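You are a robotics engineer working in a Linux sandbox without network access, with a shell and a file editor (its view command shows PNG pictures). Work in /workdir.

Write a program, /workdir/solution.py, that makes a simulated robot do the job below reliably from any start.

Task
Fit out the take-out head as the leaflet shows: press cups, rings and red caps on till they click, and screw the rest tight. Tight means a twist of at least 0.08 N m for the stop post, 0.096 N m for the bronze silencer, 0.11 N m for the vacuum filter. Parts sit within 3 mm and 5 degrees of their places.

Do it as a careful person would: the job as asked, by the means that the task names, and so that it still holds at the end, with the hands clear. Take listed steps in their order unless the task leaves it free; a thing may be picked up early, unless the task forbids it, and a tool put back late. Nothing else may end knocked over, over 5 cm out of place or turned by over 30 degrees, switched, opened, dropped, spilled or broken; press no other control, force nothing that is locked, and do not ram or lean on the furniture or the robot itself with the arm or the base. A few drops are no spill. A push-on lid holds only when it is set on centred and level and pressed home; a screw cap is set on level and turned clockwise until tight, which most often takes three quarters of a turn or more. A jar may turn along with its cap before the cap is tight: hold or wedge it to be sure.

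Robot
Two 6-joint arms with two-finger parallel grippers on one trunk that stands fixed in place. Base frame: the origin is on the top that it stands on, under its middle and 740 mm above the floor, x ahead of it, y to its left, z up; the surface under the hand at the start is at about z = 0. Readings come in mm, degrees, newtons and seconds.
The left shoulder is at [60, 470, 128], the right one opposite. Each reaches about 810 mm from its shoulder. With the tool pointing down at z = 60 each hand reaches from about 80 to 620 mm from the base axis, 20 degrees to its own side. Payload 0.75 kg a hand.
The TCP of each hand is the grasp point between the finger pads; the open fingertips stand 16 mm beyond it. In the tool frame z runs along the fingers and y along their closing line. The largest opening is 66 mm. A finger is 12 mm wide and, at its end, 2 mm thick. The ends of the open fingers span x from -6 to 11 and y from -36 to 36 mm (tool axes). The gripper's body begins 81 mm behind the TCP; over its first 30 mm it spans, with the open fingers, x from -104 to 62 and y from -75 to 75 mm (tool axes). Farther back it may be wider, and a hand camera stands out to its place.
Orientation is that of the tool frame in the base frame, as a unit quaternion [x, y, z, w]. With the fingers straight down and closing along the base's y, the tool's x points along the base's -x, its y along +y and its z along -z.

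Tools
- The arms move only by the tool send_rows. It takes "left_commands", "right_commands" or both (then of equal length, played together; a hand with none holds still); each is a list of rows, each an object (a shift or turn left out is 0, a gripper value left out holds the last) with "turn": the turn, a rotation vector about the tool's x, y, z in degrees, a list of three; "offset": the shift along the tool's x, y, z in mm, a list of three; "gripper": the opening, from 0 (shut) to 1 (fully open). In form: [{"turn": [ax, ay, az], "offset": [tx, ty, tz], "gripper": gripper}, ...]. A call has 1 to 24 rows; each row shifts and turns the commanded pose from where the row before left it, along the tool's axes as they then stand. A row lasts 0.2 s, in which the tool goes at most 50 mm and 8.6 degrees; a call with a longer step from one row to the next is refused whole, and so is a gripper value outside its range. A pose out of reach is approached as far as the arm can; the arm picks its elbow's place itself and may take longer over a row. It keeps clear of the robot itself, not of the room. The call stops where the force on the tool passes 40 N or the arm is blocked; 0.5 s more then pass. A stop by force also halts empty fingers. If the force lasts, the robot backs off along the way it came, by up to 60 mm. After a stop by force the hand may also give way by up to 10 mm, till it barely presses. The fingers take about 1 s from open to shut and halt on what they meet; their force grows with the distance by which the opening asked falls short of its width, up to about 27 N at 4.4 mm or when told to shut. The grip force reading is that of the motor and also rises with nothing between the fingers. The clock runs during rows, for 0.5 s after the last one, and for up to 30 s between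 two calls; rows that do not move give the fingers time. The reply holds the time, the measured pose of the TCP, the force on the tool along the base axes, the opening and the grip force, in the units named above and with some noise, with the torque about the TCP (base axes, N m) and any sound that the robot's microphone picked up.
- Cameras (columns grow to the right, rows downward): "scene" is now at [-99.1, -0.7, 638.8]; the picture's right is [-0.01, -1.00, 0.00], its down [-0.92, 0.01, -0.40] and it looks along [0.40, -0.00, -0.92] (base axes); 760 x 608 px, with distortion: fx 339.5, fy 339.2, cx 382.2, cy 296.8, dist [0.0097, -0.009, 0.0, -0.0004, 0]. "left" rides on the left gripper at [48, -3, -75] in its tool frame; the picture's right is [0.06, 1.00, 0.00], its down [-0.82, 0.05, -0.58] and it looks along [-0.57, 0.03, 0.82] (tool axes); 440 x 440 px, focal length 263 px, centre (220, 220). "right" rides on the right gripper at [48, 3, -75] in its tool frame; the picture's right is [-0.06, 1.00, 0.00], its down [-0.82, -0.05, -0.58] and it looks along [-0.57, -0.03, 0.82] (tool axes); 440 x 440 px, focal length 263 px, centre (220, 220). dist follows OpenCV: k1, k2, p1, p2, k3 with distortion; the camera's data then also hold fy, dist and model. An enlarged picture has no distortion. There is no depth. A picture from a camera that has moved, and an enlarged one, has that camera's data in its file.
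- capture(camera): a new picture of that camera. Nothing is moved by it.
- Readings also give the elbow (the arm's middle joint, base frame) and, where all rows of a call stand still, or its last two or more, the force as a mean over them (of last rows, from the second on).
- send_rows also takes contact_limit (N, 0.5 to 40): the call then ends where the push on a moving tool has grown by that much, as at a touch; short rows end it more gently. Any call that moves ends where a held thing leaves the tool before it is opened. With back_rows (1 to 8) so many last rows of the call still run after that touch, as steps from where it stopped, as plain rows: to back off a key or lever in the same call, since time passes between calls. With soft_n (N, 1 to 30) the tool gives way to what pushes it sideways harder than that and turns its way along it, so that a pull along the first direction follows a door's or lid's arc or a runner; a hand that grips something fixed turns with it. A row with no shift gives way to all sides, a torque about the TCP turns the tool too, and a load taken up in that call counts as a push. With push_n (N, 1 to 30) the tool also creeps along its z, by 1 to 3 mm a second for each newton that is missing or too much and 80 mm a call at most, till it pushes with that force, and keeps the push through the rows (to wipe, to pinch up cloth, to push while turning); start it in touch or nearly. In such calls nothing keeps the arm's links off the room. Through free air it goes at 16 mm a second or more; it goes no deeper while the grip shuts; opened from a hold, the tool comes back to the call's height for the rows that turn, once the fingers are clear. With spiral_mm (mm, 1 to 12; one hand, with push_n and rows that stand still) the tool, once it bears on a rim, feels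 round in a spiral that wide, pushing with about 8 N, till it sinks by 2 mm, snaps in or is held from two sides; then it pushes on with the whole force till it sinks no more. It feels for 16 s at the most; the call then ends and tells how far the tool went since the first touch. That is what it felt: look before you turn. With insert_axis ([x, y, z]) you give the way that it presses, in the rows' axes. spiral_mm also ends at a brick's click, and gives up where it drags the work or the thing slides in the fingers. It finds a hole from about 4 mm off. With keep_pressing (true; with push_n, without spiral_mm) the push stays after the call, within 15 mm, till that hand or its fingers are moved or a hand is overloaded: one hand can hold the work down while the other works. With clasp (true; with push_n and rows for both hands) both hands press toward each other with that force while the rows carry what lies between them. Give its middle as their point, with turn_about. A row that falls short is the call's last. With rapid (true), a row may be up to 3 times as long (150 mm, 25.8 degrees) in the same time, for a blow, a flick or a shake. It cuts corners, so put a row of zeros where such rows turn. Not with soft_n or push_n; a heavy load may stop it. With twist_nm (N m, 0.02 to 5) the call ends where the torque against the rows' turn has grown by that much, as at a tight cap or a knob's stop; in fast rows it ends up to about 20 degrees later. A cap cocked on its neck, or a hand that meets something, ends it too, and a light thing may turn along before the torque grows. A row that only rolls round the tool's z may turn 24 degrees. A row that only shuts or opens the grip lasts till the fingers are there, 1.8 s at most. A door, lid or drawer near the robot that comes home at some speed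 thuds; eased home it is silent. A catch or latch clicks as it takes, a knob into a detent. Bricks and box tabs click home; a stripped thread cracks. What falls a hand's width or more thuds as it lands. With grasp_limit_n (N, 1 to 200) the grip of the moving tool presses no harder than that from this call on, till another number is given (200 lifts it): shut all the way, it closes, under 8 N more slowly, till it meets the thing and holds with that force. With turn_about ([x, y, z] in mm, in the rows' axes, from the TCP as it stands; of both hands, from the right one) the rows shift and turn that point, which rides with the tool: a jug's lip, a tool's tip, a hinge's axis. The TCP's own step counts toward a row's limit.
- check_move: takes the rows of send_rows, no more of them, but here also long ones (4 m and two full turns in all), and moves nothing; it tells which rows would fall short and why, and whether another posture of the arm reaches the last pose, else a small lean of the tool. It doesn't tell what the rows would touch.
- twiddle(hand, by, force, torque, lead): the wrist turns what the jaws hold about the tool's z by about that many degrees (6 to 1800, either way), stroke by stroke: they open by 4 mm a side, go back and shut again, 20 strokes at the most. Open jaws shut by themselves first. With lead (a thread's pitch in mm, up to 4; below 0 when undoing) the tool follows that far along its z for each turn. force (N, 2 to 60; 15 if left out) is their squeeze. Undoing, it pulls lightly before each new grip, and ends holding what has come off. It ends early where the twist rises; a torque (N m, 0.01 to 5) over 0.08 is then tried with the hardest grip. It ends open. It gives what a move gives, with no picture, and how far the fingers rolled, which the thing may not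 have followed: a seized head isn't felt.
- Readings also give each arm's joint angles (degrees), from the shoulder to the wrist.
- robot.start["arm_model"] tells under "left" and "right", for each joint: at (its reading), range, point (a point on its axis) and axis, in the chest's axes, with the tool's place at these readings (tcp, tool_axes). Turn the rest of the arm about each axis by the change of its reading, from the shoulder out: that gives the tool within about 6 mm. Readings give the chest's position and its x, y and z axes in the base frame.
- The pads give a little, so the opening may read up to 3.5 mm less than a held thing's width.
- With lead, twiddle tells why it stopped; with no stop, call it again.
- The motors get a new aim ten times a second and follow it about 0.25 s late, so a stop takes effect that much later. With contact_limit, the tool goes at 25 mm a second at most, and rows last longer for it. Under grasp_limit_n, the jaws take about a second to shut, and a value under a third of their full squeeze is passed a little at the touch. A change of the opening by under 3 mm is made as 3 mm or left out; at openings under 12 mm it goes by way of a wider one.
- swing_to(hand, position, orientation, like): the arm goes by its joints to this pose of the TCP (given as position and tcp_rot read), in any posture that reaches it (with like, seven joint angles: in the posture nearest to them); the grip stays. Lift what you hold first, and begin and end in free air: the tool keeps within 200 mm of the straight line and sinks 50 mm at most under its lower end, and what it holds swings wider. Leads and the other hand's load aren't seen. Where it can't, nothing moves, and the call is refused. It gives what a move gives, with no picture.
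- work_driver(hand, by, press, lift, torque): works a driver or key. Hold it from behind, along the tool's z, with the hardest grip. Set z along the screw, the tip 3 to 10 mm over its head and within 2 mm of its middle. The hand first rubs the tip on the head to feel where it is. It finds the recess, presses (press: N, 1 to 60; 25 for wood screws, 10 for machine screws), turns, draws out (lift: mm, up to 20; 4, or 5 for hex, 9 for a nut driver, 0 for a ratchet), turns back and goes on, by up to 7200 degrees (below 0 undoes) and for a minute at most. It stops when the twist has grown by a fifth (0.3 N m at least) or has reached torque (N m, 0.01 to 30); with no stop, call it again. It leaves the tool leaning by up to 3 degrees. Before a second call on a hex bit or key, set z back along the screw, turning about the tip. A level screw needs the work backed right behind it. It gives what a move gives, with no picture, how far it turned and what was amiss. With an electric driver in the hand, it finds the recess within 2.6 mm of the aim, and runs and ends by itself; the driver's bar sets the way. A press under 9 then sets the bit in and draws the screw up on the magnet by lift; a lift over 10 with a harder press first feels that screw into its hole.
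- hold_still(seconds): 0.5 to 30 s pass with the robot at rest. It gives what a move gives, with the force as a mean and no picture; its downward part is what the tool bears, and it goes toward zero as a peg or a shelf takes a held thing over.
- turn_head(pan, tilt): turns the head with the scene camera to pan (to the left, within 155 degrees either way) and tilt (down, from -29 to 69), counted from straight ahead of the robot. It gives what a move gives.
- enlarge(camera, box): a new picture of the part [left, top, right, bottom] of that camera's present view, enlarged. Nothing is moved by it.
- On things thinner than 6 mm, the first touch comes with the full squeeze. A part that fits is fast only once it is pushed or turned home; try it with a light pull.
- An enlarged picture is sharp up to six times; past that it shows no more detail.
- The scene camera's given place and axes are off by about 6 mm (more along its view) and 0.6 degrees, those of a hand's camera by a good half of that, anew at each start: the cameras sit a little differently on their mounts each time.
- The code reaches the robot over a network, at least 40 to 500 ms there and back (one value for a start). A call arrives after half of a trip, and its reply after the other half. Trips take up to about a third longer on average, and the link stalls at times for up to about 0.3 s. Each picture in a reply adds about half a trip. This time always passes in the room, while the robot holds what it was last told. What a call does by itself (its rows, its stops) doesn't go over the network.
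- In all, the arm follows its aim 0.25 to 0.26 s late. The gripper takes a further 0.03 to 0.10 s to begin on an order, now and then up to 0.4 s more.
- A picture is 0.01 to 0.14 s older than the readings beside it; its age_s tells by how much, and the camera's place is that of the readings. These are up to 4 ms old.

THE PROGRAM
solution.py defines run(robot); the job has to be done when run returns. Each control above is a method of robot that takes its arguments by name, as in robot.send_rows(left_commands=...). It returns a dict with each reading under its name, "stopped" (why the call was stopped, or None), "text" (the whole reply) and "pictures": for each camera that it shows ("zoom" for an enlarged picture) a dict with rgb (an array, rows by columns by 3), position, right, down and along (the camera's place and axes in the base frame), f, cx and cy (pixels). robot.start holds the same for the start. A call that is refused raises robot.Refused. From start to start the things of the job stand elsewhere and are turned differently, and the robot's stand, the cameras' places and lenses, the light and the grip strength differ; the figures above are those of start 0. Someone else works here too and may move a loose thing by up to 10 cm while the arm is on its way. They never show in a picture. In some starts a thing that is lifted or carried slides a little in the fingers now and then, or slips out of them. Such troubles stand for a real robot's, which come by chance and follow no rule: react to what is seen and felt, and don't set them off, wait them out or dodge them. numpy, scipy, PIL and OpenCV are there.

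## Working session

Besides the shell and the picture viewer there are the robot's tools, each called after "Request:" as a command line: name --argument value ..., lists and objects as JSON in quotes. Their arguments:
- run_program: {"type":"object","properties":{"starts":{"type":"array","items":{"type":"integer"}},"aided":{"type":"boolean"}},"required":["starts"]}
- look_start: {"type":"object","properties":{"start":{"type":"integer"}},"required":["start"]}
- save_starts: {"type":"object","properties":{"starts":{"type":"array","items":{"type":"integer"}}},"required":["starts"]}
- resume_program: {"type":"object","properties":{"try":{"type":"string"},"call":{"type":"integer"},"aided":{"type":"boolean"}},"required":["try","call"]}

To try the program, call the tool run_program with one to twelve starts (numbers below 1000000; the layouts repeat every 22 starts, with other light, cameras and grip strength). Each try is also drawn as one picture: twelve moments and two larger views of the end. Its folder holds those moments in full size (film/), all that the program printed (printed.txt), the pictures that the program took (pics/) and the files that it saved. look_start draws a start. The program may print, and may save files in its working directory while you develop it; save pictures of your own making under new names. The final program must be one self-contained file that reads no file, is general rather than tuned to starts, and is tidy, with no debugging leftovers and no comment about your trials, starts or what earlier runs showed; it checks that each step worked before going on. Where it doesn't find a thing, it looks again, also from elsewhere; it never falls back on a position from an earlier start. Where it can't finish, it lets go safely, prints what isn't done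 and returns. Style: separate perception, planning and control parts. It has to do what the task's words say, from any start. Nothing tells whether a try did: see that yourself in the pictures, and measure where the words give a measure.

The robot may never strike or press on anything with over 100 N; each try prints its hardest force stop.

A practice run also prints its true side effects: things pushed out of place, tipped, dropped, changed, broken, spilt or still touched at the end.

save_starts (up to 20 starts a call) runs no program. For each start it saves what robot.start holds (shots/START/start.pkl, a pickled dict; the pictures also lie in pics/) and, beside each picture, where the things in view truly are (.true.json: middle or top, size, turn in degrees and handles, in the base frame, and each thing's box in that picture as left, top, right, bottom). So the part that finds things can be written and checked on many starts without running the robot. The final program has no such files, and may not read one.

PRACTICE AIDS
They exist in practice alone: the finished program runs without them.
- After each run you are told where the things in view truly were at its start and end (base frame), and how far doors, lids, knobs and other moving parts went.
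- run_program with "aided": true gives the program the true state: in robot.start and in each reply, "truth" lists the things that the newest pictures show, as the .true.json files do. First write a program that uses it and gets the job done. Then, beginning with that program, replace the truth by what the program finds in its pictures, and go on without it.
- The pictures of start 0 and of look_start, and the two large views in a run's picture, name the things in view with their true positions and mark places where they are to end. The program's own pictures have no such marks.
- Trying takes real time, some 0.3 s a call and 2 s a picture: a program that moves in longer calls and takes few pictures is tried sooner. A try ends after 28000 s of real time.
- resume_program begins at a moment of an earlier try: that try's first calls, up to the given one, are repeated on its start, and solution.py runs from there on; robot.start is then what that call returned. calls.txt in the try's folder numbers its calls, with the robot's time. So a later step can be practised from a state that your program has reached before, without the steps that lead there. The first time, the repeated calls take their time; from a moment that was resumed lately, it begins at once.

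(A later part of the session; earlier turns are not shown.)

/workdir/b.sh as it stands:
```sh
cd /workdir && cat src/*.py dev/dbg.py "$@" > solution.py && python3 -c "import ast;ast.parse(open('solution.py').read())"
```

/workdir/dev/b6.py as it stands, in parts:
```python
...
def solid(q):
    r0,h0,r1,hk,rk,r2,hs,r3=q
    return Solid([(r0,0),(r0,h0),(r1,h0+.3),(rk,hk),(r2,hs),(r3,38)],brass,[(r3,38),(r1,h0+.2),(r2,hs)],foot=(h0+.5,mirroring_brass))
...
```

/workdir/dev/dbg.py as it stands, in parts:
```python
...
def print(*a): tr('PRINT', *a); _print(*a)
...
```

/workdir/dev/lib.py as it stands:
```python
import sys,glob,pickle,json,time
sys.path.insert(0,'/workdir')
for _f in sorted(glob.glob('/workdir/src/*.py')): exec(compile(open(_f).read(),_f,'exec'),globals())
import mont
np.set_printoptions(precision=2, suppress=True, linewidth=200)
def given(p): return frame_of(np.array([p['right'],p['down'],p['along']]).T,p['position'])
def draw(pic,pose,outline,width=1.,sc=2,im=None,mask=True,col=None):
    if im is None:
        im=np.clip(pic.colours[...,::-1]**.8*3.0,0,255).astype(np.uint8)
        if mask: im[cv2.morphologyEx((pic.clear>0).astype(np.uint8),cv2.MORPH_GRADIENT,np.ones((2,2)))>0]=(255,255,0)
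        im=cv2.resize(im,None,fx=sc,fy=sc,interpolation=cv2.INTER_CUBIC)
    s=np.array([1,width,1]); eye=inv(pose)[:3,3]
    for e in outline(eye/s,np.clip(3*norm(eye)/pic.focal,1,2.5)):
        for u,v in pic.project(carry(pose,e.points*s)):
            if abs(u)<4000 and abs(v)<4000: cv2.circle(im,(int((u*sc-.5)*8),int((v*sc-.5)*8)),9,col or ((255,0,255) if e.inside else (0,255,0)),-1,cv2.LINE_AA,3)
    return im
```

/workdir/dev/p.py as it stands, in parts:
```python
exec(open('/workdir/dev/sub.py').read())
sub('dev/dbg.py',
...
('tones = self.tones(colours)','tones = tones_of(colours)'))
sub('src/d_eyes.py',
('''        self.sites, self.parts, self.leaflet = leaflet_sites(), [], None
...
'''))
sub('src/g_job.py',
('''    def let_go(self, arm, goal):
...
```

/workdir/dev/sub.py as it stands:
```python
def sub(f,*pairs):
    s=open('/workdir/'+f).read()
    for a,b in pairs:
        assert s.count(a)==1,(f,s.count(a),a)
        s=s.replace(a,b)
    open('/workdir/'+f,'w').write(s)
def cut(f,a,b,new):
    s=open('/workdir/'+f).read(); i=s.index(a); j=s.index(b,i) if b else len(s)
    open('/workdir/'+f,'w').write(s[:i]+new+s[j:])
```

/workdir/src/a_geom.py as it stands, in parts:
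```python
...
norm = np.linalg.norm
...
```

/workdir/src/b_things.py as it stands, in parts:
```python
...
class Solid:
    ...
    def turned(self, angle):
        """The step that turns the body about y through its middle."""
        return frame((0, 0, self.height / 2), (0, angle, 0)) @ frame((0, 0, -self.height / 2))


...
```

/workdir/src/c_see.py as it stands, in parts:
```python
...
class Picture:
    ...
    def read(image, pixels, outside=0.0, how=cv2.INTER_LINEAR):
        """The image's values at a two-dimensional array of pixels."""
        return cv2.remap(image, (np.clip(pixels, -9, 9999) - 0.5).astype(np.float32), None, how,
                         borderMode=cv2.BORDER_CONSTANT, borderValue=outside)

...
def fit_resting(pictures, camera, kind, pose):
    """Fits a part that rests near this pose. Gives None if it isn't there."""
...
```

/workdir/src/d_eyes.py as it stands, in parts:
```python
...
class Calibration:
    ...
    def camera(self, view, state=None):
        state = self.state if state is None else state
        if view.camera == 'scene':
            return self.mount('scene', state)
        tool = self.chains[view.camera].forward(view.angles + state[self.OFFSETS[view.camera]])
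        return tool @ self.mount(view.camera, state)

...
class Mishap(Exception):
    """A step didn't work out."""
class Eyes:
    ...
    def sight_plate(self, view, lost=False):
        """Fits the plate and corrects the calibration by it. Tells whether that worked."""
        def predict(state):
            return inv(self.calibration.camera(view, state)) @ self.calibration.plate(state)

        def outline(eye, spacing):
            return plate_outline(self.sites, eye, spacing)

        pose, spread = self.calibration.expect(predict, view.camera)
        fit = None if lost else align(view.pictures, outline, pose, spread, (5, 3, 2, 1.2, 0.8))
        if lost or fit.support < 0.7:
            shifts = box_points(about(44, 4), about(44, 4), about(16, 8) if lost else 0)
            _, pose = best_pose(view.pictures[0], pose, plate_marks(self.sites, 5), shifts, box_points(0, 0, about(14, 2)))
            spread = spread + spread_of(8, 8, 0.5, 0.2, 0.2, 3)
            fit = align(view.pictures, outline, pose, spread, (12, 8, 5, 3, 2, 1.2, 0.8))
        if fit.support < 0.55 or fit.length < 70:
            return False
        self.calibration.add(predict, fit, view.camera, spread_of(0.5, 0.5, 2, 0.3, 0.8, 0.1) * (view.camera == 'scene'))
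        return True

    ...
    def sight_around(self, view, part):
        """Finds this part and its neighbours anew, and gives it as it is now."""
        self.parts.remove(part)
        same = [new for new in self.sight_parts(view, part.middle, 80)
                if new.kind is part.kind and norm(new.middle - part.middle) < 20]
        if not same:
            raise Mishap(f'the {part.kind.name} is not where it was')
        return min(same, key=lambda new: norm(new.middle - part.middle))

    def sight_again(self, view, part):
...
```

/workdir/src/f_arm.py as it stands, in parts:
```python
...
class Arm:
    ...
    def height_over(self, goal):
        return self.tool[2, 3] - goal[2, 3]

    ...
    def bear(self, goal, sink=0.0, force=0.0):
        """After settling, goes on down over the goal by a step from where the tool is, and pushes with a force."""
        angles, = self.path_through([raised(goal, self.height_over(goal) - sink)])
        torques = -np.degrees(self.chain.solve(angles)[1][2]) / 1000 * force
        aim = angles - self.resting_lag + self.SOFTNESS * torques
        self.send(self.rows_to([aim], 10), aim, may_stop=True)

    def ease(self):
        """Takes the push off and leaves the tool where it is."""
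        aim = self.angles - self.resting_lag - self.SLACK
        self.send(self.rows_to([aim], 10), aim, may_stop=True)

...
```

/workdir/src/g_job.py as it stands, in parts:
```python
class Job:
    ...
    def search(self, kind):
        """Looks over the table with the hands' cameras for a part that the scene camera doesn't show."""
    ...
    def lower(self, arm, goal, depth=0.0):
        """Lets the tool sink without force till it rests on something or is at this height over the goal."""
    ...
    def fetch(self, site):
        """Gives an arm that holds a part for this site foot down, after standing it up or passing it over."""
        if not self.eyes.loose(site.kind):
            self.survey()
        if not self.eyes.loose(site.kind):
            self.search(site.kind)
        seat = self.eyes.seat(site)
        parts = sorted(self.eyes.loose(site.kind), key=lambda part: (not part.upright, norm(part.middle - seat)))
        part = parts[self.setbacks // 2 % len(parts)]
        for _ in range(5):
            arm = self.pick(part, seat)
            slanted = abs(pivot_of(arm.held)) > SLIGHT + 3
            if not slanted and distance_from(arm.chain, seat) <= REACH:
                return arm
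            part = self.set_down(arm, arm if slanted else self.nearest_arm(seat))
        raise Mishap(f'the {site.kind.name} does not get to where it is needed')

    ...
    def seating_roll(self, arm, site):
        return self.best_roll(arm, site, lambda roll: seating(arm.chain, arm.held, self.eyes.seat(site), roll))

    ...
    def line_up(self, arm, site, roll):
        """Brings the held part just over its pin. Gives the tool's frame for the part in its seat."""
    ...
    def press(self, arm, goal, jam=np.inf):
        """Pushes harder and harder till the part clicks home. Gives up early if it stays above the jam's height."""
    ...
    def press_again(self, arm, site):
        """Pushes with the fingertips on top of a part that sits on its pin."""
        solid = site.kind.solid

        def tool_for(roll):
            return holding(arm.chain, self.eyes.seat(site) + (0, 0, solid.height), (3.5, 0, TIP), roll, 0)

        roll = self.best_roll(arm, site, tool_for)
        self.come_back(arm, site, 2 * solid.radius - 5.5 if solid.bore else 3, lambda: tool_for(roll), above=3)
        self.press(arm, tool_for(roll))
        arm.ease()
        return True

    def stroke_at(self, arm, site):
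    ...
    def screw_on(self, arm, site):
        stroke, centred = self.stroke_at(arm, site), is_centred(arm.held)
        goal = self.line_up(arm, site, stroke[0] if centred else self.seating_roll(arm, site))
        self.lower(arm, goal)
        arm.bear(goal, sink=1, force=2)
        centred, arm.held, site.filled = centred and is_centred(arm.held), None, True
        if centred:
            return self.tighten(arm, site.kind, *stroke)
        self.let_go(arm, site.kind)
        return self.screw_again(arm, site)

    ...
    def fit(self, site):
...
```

```bash
cd /workdir; f(){ sed -n $2p runs/027_start$1/trace.txt | grep -v "^      [a-z]*\((LY.*)\)\? q" | sed 's/ plate \[.*//; s/ drift.*//' | cut -c1-150; echo; }; grep -n "=====" runs/027_start19/trace.txt | grep ring; f 19 346,385 | grep -E "bear|heard|gap|press"; for s in 12 18 21; do grep -A32 "press_again" runs/027_start$s/trace.txt | grep -E "heard|gap|press_again|=====" | cut -c1-60 | tr '\n' '|'; echo; done;  grep -A60 "ring (-28, 34)" runs/027_start19/trace.txt | grep -E "bear|heard|gap|press" | cut -c1-110 | head -24
```

```text
282:#202 fit =========== centring ring (-28, -102) t=278
317:#242 fit =========== centring ring (-28, -34) t=349
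359:#289 fit =========== centring ring (-28, -34) t=416
383:#320 fit =========== centring ring (-28, 34) t=460
413:#349 fit =========== centring ring (-28, 34) t=511
464:#409 fit =========== centring ring (-28, 102) t=604
#289 press_again 
   #295 sight_fitted gap 1.50 sup 1.00 len 137 m 227 w 1.00 step [-0.13 -0.   -8.48 -0.31 -0.35 -0.  ]
   #303 bear {'sink': 2.5} [1.   0.9  0.67] F [0.3, 4.4, 2.6] w 34.7
   #304 bear {'sink': 1.2} [0.81 0.91 0.48] F [-0.5, 2.8, 6.0] w 34.8
   #305 bear {'sink': 1.0, 'force': 2.0} [0.23 0.4  0.09] F [-1.1, 2.1, 9.6] w 34.8
   #306 bear {'sink': 1.0, 'force': 4.0} [-1.14 -0.13 -0.74] F [-1.7, 1.7, 13.0] w 35.0
   #307 bear {'sink': 1.0, 'force': 6.0} [-1.26 -0.14 -0.74] F [-1.5, 9.2, 14.4] w 34.8
   #308 bear {'sink': 1.0, 'force': 8.0} [-1.35 -0.14 -0.84] F [-2.1, 10.7, 16.9] w 34.8
   #309 bear {'sink': 1.0, 'force': 10.0} [-1.45 -0.04 -0.84] F [-2.2, 4.7, 23.3] w 34.8
   #310 bear {'sink': 1.0, 'force': 12.0} [-1.45 -0.14 -0.84] F [-1.9, 4.3, 27.6] w 34.8
   #311 bear {'sink': 1.0, 'force': 14.0} [-1.55 -0.14 -0.84] F [-1.9, 7.9, 29.6] w 34.8
   #312 bear {'sink': 1.0, 'force': 16.0} [-1.65 -0.13 -0.94] F [-1.6, 2.5, 34.9] w 34.8
   #313 bear {'sink': 1.0, 'force': 18.0} [-1.85 -0.17 -0.99] F [-1.4, 3.7, 35.3] w 34.8
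   #314 bear {'sink': 1.0, 'force': 20.0} [-1.85 -0.17 -1.09] F [-2.2, 7.0, 38.6] w 34.8
   #315 bear {'sink': 1.0, 'force': 22.0} [-1.34 -0.25 -1.12] F [0.3, -3.0, 5.4] w 34.7
   #319 sight_fitted gap 0.97 sup 1.00 len 137 m 225 w 1.00 step [-0.06  0.09 -9.03 -0.16 -0.38  0.  ]
#455 press_again |   #462 sight_fitted gap 0.67 sup 1.00 len 137 m 182 w 1.00 |   #486 sight_fitted gap 0.13 sup 1.00 len 137 m 187 w 1.00 |#487 fit =========== centring ring (-28, -34) t=965|#623 press_again |   #629 sight_fitted gap 0.96 sup 0.57 len 78 m 87 w 1.00 st|      >> #636 ['heard: snap']|   #640 sight_fitted gap -0.22 sup 0.54 len 73 m 92 w 1.00 s|#641 fit =========== blanking cap (36, -22) t=1233|
#243 press_again |   #249 sight_fitted gap 2.38 sup 1.00 len 78 m 136 w 1.00 s|      >> #257 ['heard: snap']|   #261 sight_fitted gap 1.16 sup 1.00 len 79 m 141 w 1.00 s|#262 fit =========== suction cup (-28, 102) t=392|#357 press_again |   #363 sight_fitted gap 1.12 sup 1.00 len 136 m 218 w 1.00 |      >> #373 ['heard: snap']|   #377 sight_fitted gap -0.07 sup 0.46 len 62 m 85 w 1.00 s|#378 fit =========== centring ring (-28, -34) t=547|#462 press_again |   #469 sight_fitted gap 0.15 sup 1.00 len 136 m 177 w 1.00 |   #487 sight_fitted gap -0.28 sup 0.98 len 133 m 177 w 1.00|#488 fit =========== centring ring (-28, 34) t=689|#631 press_again |   #636 sight_fitted gap 0.95 sup 1.00 len 76 m 82 w 1.00 st|      >> #640 ['heard: snap']|   #644 sight_fitted gap -0.71 sup 1.00 len 78 m 80 w 1.00 s|#645 fit =========== blanking cap (36, 22) t=886|      >> #658 ['heard: thud']|
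#400 press_again |   #406 sight_fitted gap 1.05 sup 1.00 len 137 m 227 w 1.00 |      >> #419 ['heard: snap']|   #423 sight_fitted gap 0.01 sup 0.44 len 61 m 89 w 1.00 st|#424 fit =========== centring ring (-28, 34) t=657|
   #365 bear {'sink': 2.5} [ 0.4  -0.52  3.75] F [0.4, 2.8, 4.6] w 37.6
   #366 bear {'sink': 2.5} [ 0.61 -0.32  1.78] F [0.6, 2.6, 8.7] w 37.6
   #367 bear {'sink': 2.5} [ 0.7  -0.32  1.66] F [0.3, 4.0, 10.9] w 37.6
   #391 bear {'sink': 5.0} [-0.28 -0.15 28.78] F [0.3, -2.7, 6.5] w 37.2
   #392 bear {'sink': 5.0} [ 0.19 -0.89 23.9 ] F [0.5, -3.3, 5.3] w 37.2
   #393 bear {'sink': 5.0} [-0.35 -0.04 18.83] F [0.9, -2.9, 5.8] w 37.2
   #394 bear {'sink': 5.0} [-0.35  0.13 13.95] F [-0.2, -3.1, 5.5] w 37.2
   #395 bear {'sink': 2.5} [-0.25  0.34 10.79] F [-0.9, -0.3, 4.0] w 37.2
   #396 bear {'sink': 2.5} [ 0.13 -0.7   8.38] F [-0.1, -3.7, 4.7] w 37.2
   #397 bear {'sink': 2.5} [-0.03 -0.56  5.89] F [0.0, -4.0, 5.6] w 37.2
   #398 bear {'sink': 2.5} [ 0.32 -1.14  3.69] F [-0.7, -2.7, 8.1] w 37.1
   #399 bear {'sink': 2.5} [ 0.18 -0.99  0.81] F [0.3, -3.5, 10.0] w 37.1
   #400 bear {'sink': 1.3} [ 0.21 -0.99  0.51] F [0.4, -4.6, 13.5] w 37.1
   #401 bear {'sink': 1.0, 'force': 2.0} [ 0.22 -1.1   0.42] F [0.7, -6.2, 17.3] w 37.1
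   #402 bear {'sink': 1.0, 'force': 4.0} [ 0.22 -1.11  0.62] F [0.2, -4.3, 18.7] w 37.1
      >> #403 ['heard: snap']
   #403 bear {'sink': 1.0, 'force': 6.0} [-0.3  -0.39 -0.37] F [-0.2, -4.5, 22.5] w 37.1
   #408 sight_fitted gap 0.00 sup 0.43 len 59 m 82 w 1.00 step [-0.01  0.02  2.63  0.26  0.01 -0.  ]
```

```bash
cd /workdir; cat dev/d8.py; cat > dev/e3.py <<'E'
exec(open('/workdir/dev/ev.py').read())
import re,collections
v=[]
for f in glob.glob('/workdir/runs/02[37]*/trace.txt'):
    for l in open(f):
        m=re.search(r'sight_plate (left|right) (\w+) sup ([\d.]+) len (\d+) m (\d+)',l)
        if m: v.append((int(m.group(4)),int(m.group(5)),float(m.group(3)),m.group(2),f.split('/')[-2],l.split()[0]))
for x in sorted(v)[:22]: print(x)
print(len(v))
E
python3 dev/e3.py; python3 dev/d8.py 027_start7#213:sight_plate 027_start12#413:sight_plate
```

```text
# d8.py id:name ... : draws the last fit of these records, with the points that found no edge in red
exec(open('/workdir/dev/ev.py').read())
ims=[]
for a in sys.argv[1:]:
    i,n=a.split(':')
    for e,r in records(i.split('#')[0]+'.'*0,('sight_'+n,)):
        if r['id']!=i: continue
        print(a,evaluate(e,r)); pics,outline,f=FITS[-1] if n!='fitted' else max(FITS,key=lambda x:x[2].match); pic=pics[-1]
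        im=cv2.resize(np.clip(pic.colours[...,::-1]**.8*3.2,0,255).astype(np.uint8),None,fx=2,fy=2); s=np.array([1,f.width,1]); eye=inv(f.pose)[:3,3]; P=[]
        for ed in outline(eye/s,1.0):
            ed=Edges(ed.points*s,unit(ed.normals/s),ed.inside,ed.outside)
            if not len(ed.points): continue
            sh,fo,shown,gr=pic.find_edges(f.pose,ed,.6,n!='held'); px=pic.project(carry(f.pose,ed.points)); P.append(px)
            for (u,v),ok,sn in zip(px,fo&(abs(sh)<.3+.9*gr),shown):
                if sn: cv2.circle(im,(int(u*2),int(v*2)),2,((0,255,0) if ok else (255,0,255)) if ed.inside else ((255,255,0) if ok else (0,0,0)),-1)
        P=np.vstack(P)*2; c=P.mean(0).astype(int); h=int(np.ptp(P,axis=0).max()*.75)
        ims.append(cv2.resize(np.pad(im,((h,h),(h,h),(0,0)))[c[1]:c[1]+2*h,c[0]:c[0]+2*h],(440,440),interpolation=cv2.INTER_AREA))
while len(ims)%3 and len(ims)>3: ims.append(ims[0]*0)
cv2.imwrite('/workdir/v/a.png',np.vstack([np.hstack(ims[i:i+3]) for i in range(0,len(ims),3)]))
(62, 133, 0.94, 'False', '027_start7', '#213')
(68, 146, 0.96, 'False', '027_start7', '#244')
(72, 97, 0.97, 'True', '027_start17', '#1212')
(74, 98, 1.0, 'True', '023_start10', '#302')
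(75, 187, 0.93, 'True', '023_start20', '#87')
(77, 91, 1.0, 'True', '027_start12', '#413')
(79, 98, 1.0, 'True', '023_start3', '#276')
(85, 170, 0.95, 'True', '023_start4', '#92')
(86, 111, 0.96, 'True', '027_start21', '#1205')
(87, 134, 0.95, 'True', '027_start19', '#64')
(87, 162, 0.98, 'True', '023_start9', '#96')
(89, 102, 0.94, 'True', '023_start10', '#102')
(97, 172, 0.95, 'True', '027_start19', '#106')
(101, 128, 0.97, 'True', '023_start3', '#88')
(101, 179, 0.96, 'True', '023_start2', '#92')
(102, 118, 0.97, 'True', '027_start12', '#94')
(104, 127, 0.96, 'True', '023_start5', '#206')
(109, 160, 0.94, 'True', '027_start18', '#151')
(109, 206, 0.98, 'True', '023_start5', '#133')
(110, 197, 0.86, 'True', '023_start13', '#88')
(111, 227, 0.97, 'True', '027_start12', '#268')
(115, 202, 0.94, 'True', '027_start19', '#881')
832Traceback (most recent call last):
  File "/workdir/dev/d8.py", line 19, in <module>
    cv2.imwrite('/workdir/v/a.png',np.vstack([np.hstack(ims[i:i+3]) for i in range(0,len(ims),3)]))
                                   ~~~~~~~~~^^^^^^^^^^^^^^^^^^^^^^^^^^^^^^^^^^^^^^^^^^^^^^^^^^^^^^
    return _nx.concatenate(arrs, 0, dtype=dtype, casting=casting)
           ~~~~~~~~~~~~~~~^^^^^^^^^^^^^^^^^^^^^^^^^^^^^^^^^^^^^^^
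ValueError: need at least one array to concatenate
```

View /workdir/v/a.png

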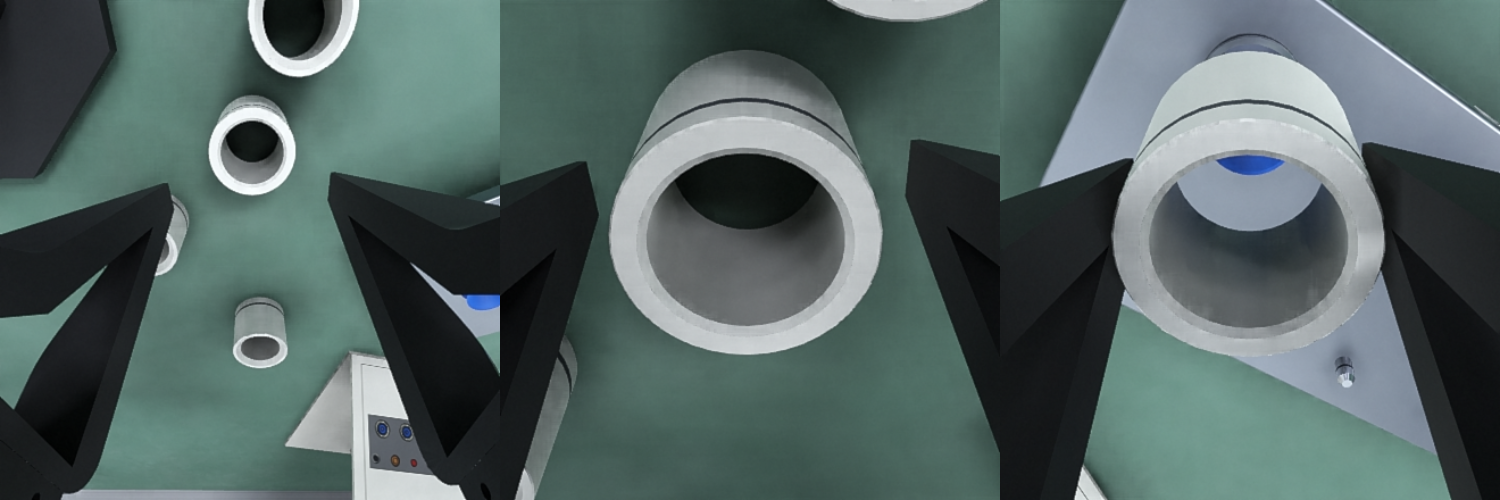

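```bash
cd /workdir; python3 - <<'E'
exec(open('dev/sub.py').read())
sub('src/d_eyes.py',
("if fit.support < 0.55 or fit.length < 70:","if fit.support < 0.55 or fit.match < 55:"),
("""        return min(same, key=lambda new: norm(new.middle - part.middle))
""","""        new, solid = min(same, key=lambda new: norm(new.middle - part.middle)), part.kind.solid
        if new.pose[:3, 2] @ part.pose[:3, 2] < 0 and (solid.groove or solid.socket):
            as_before = fit_resting(view.pictures, self.calibration.camera(view), new.kind, new.pose @ solid.turned(180))
            new.pose = (as_before or new).pose
        return new
"""))
sub('src/g_job.py',
("        for _ in range(5):\n            arm = self.pick","        for _ in range(7):\n            arm = self.pick"),
("""        self.press(arm, tool_for(roll))
        arm.ease()
        return True
""","""        self.press(arm, tool_for(roll))
        arm.ease()
        return arm.clicked or self.setbacks > 2
"""),
('''        """Pushes with the fingertips on top of a part that sits on its pin."""''',
 '''        """Pushes with the fingertips on top of a part that sits on its pin. The third push counts without a click."""'''),
("""        goal = self.line_up(arm, site, stroke[0] if centred else self.seating_roll(arm, site))
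        self.lower(arm, goal)
        arm.bear(goal, sink=1, force=2)
        centred, arm.held""","""        roll = stroke[0] if centred else self.seating_roll(arm, site)
        for least_depth in (1.7, 1.7, 0.8):
            goal = self.line_up(arm, site, roll)
            self.lower(arm, goal)
            arm.bear(goal, sink=1, force=2)
            if arm.height_over(goal) < site.kind.entry - least_depth:
                break
        else:
            raise Mishap(f'the {site.kind.name} does not go onto its thread')
        centred, arm.held"""))
E
./b.sh
```

```text
(no output)
```

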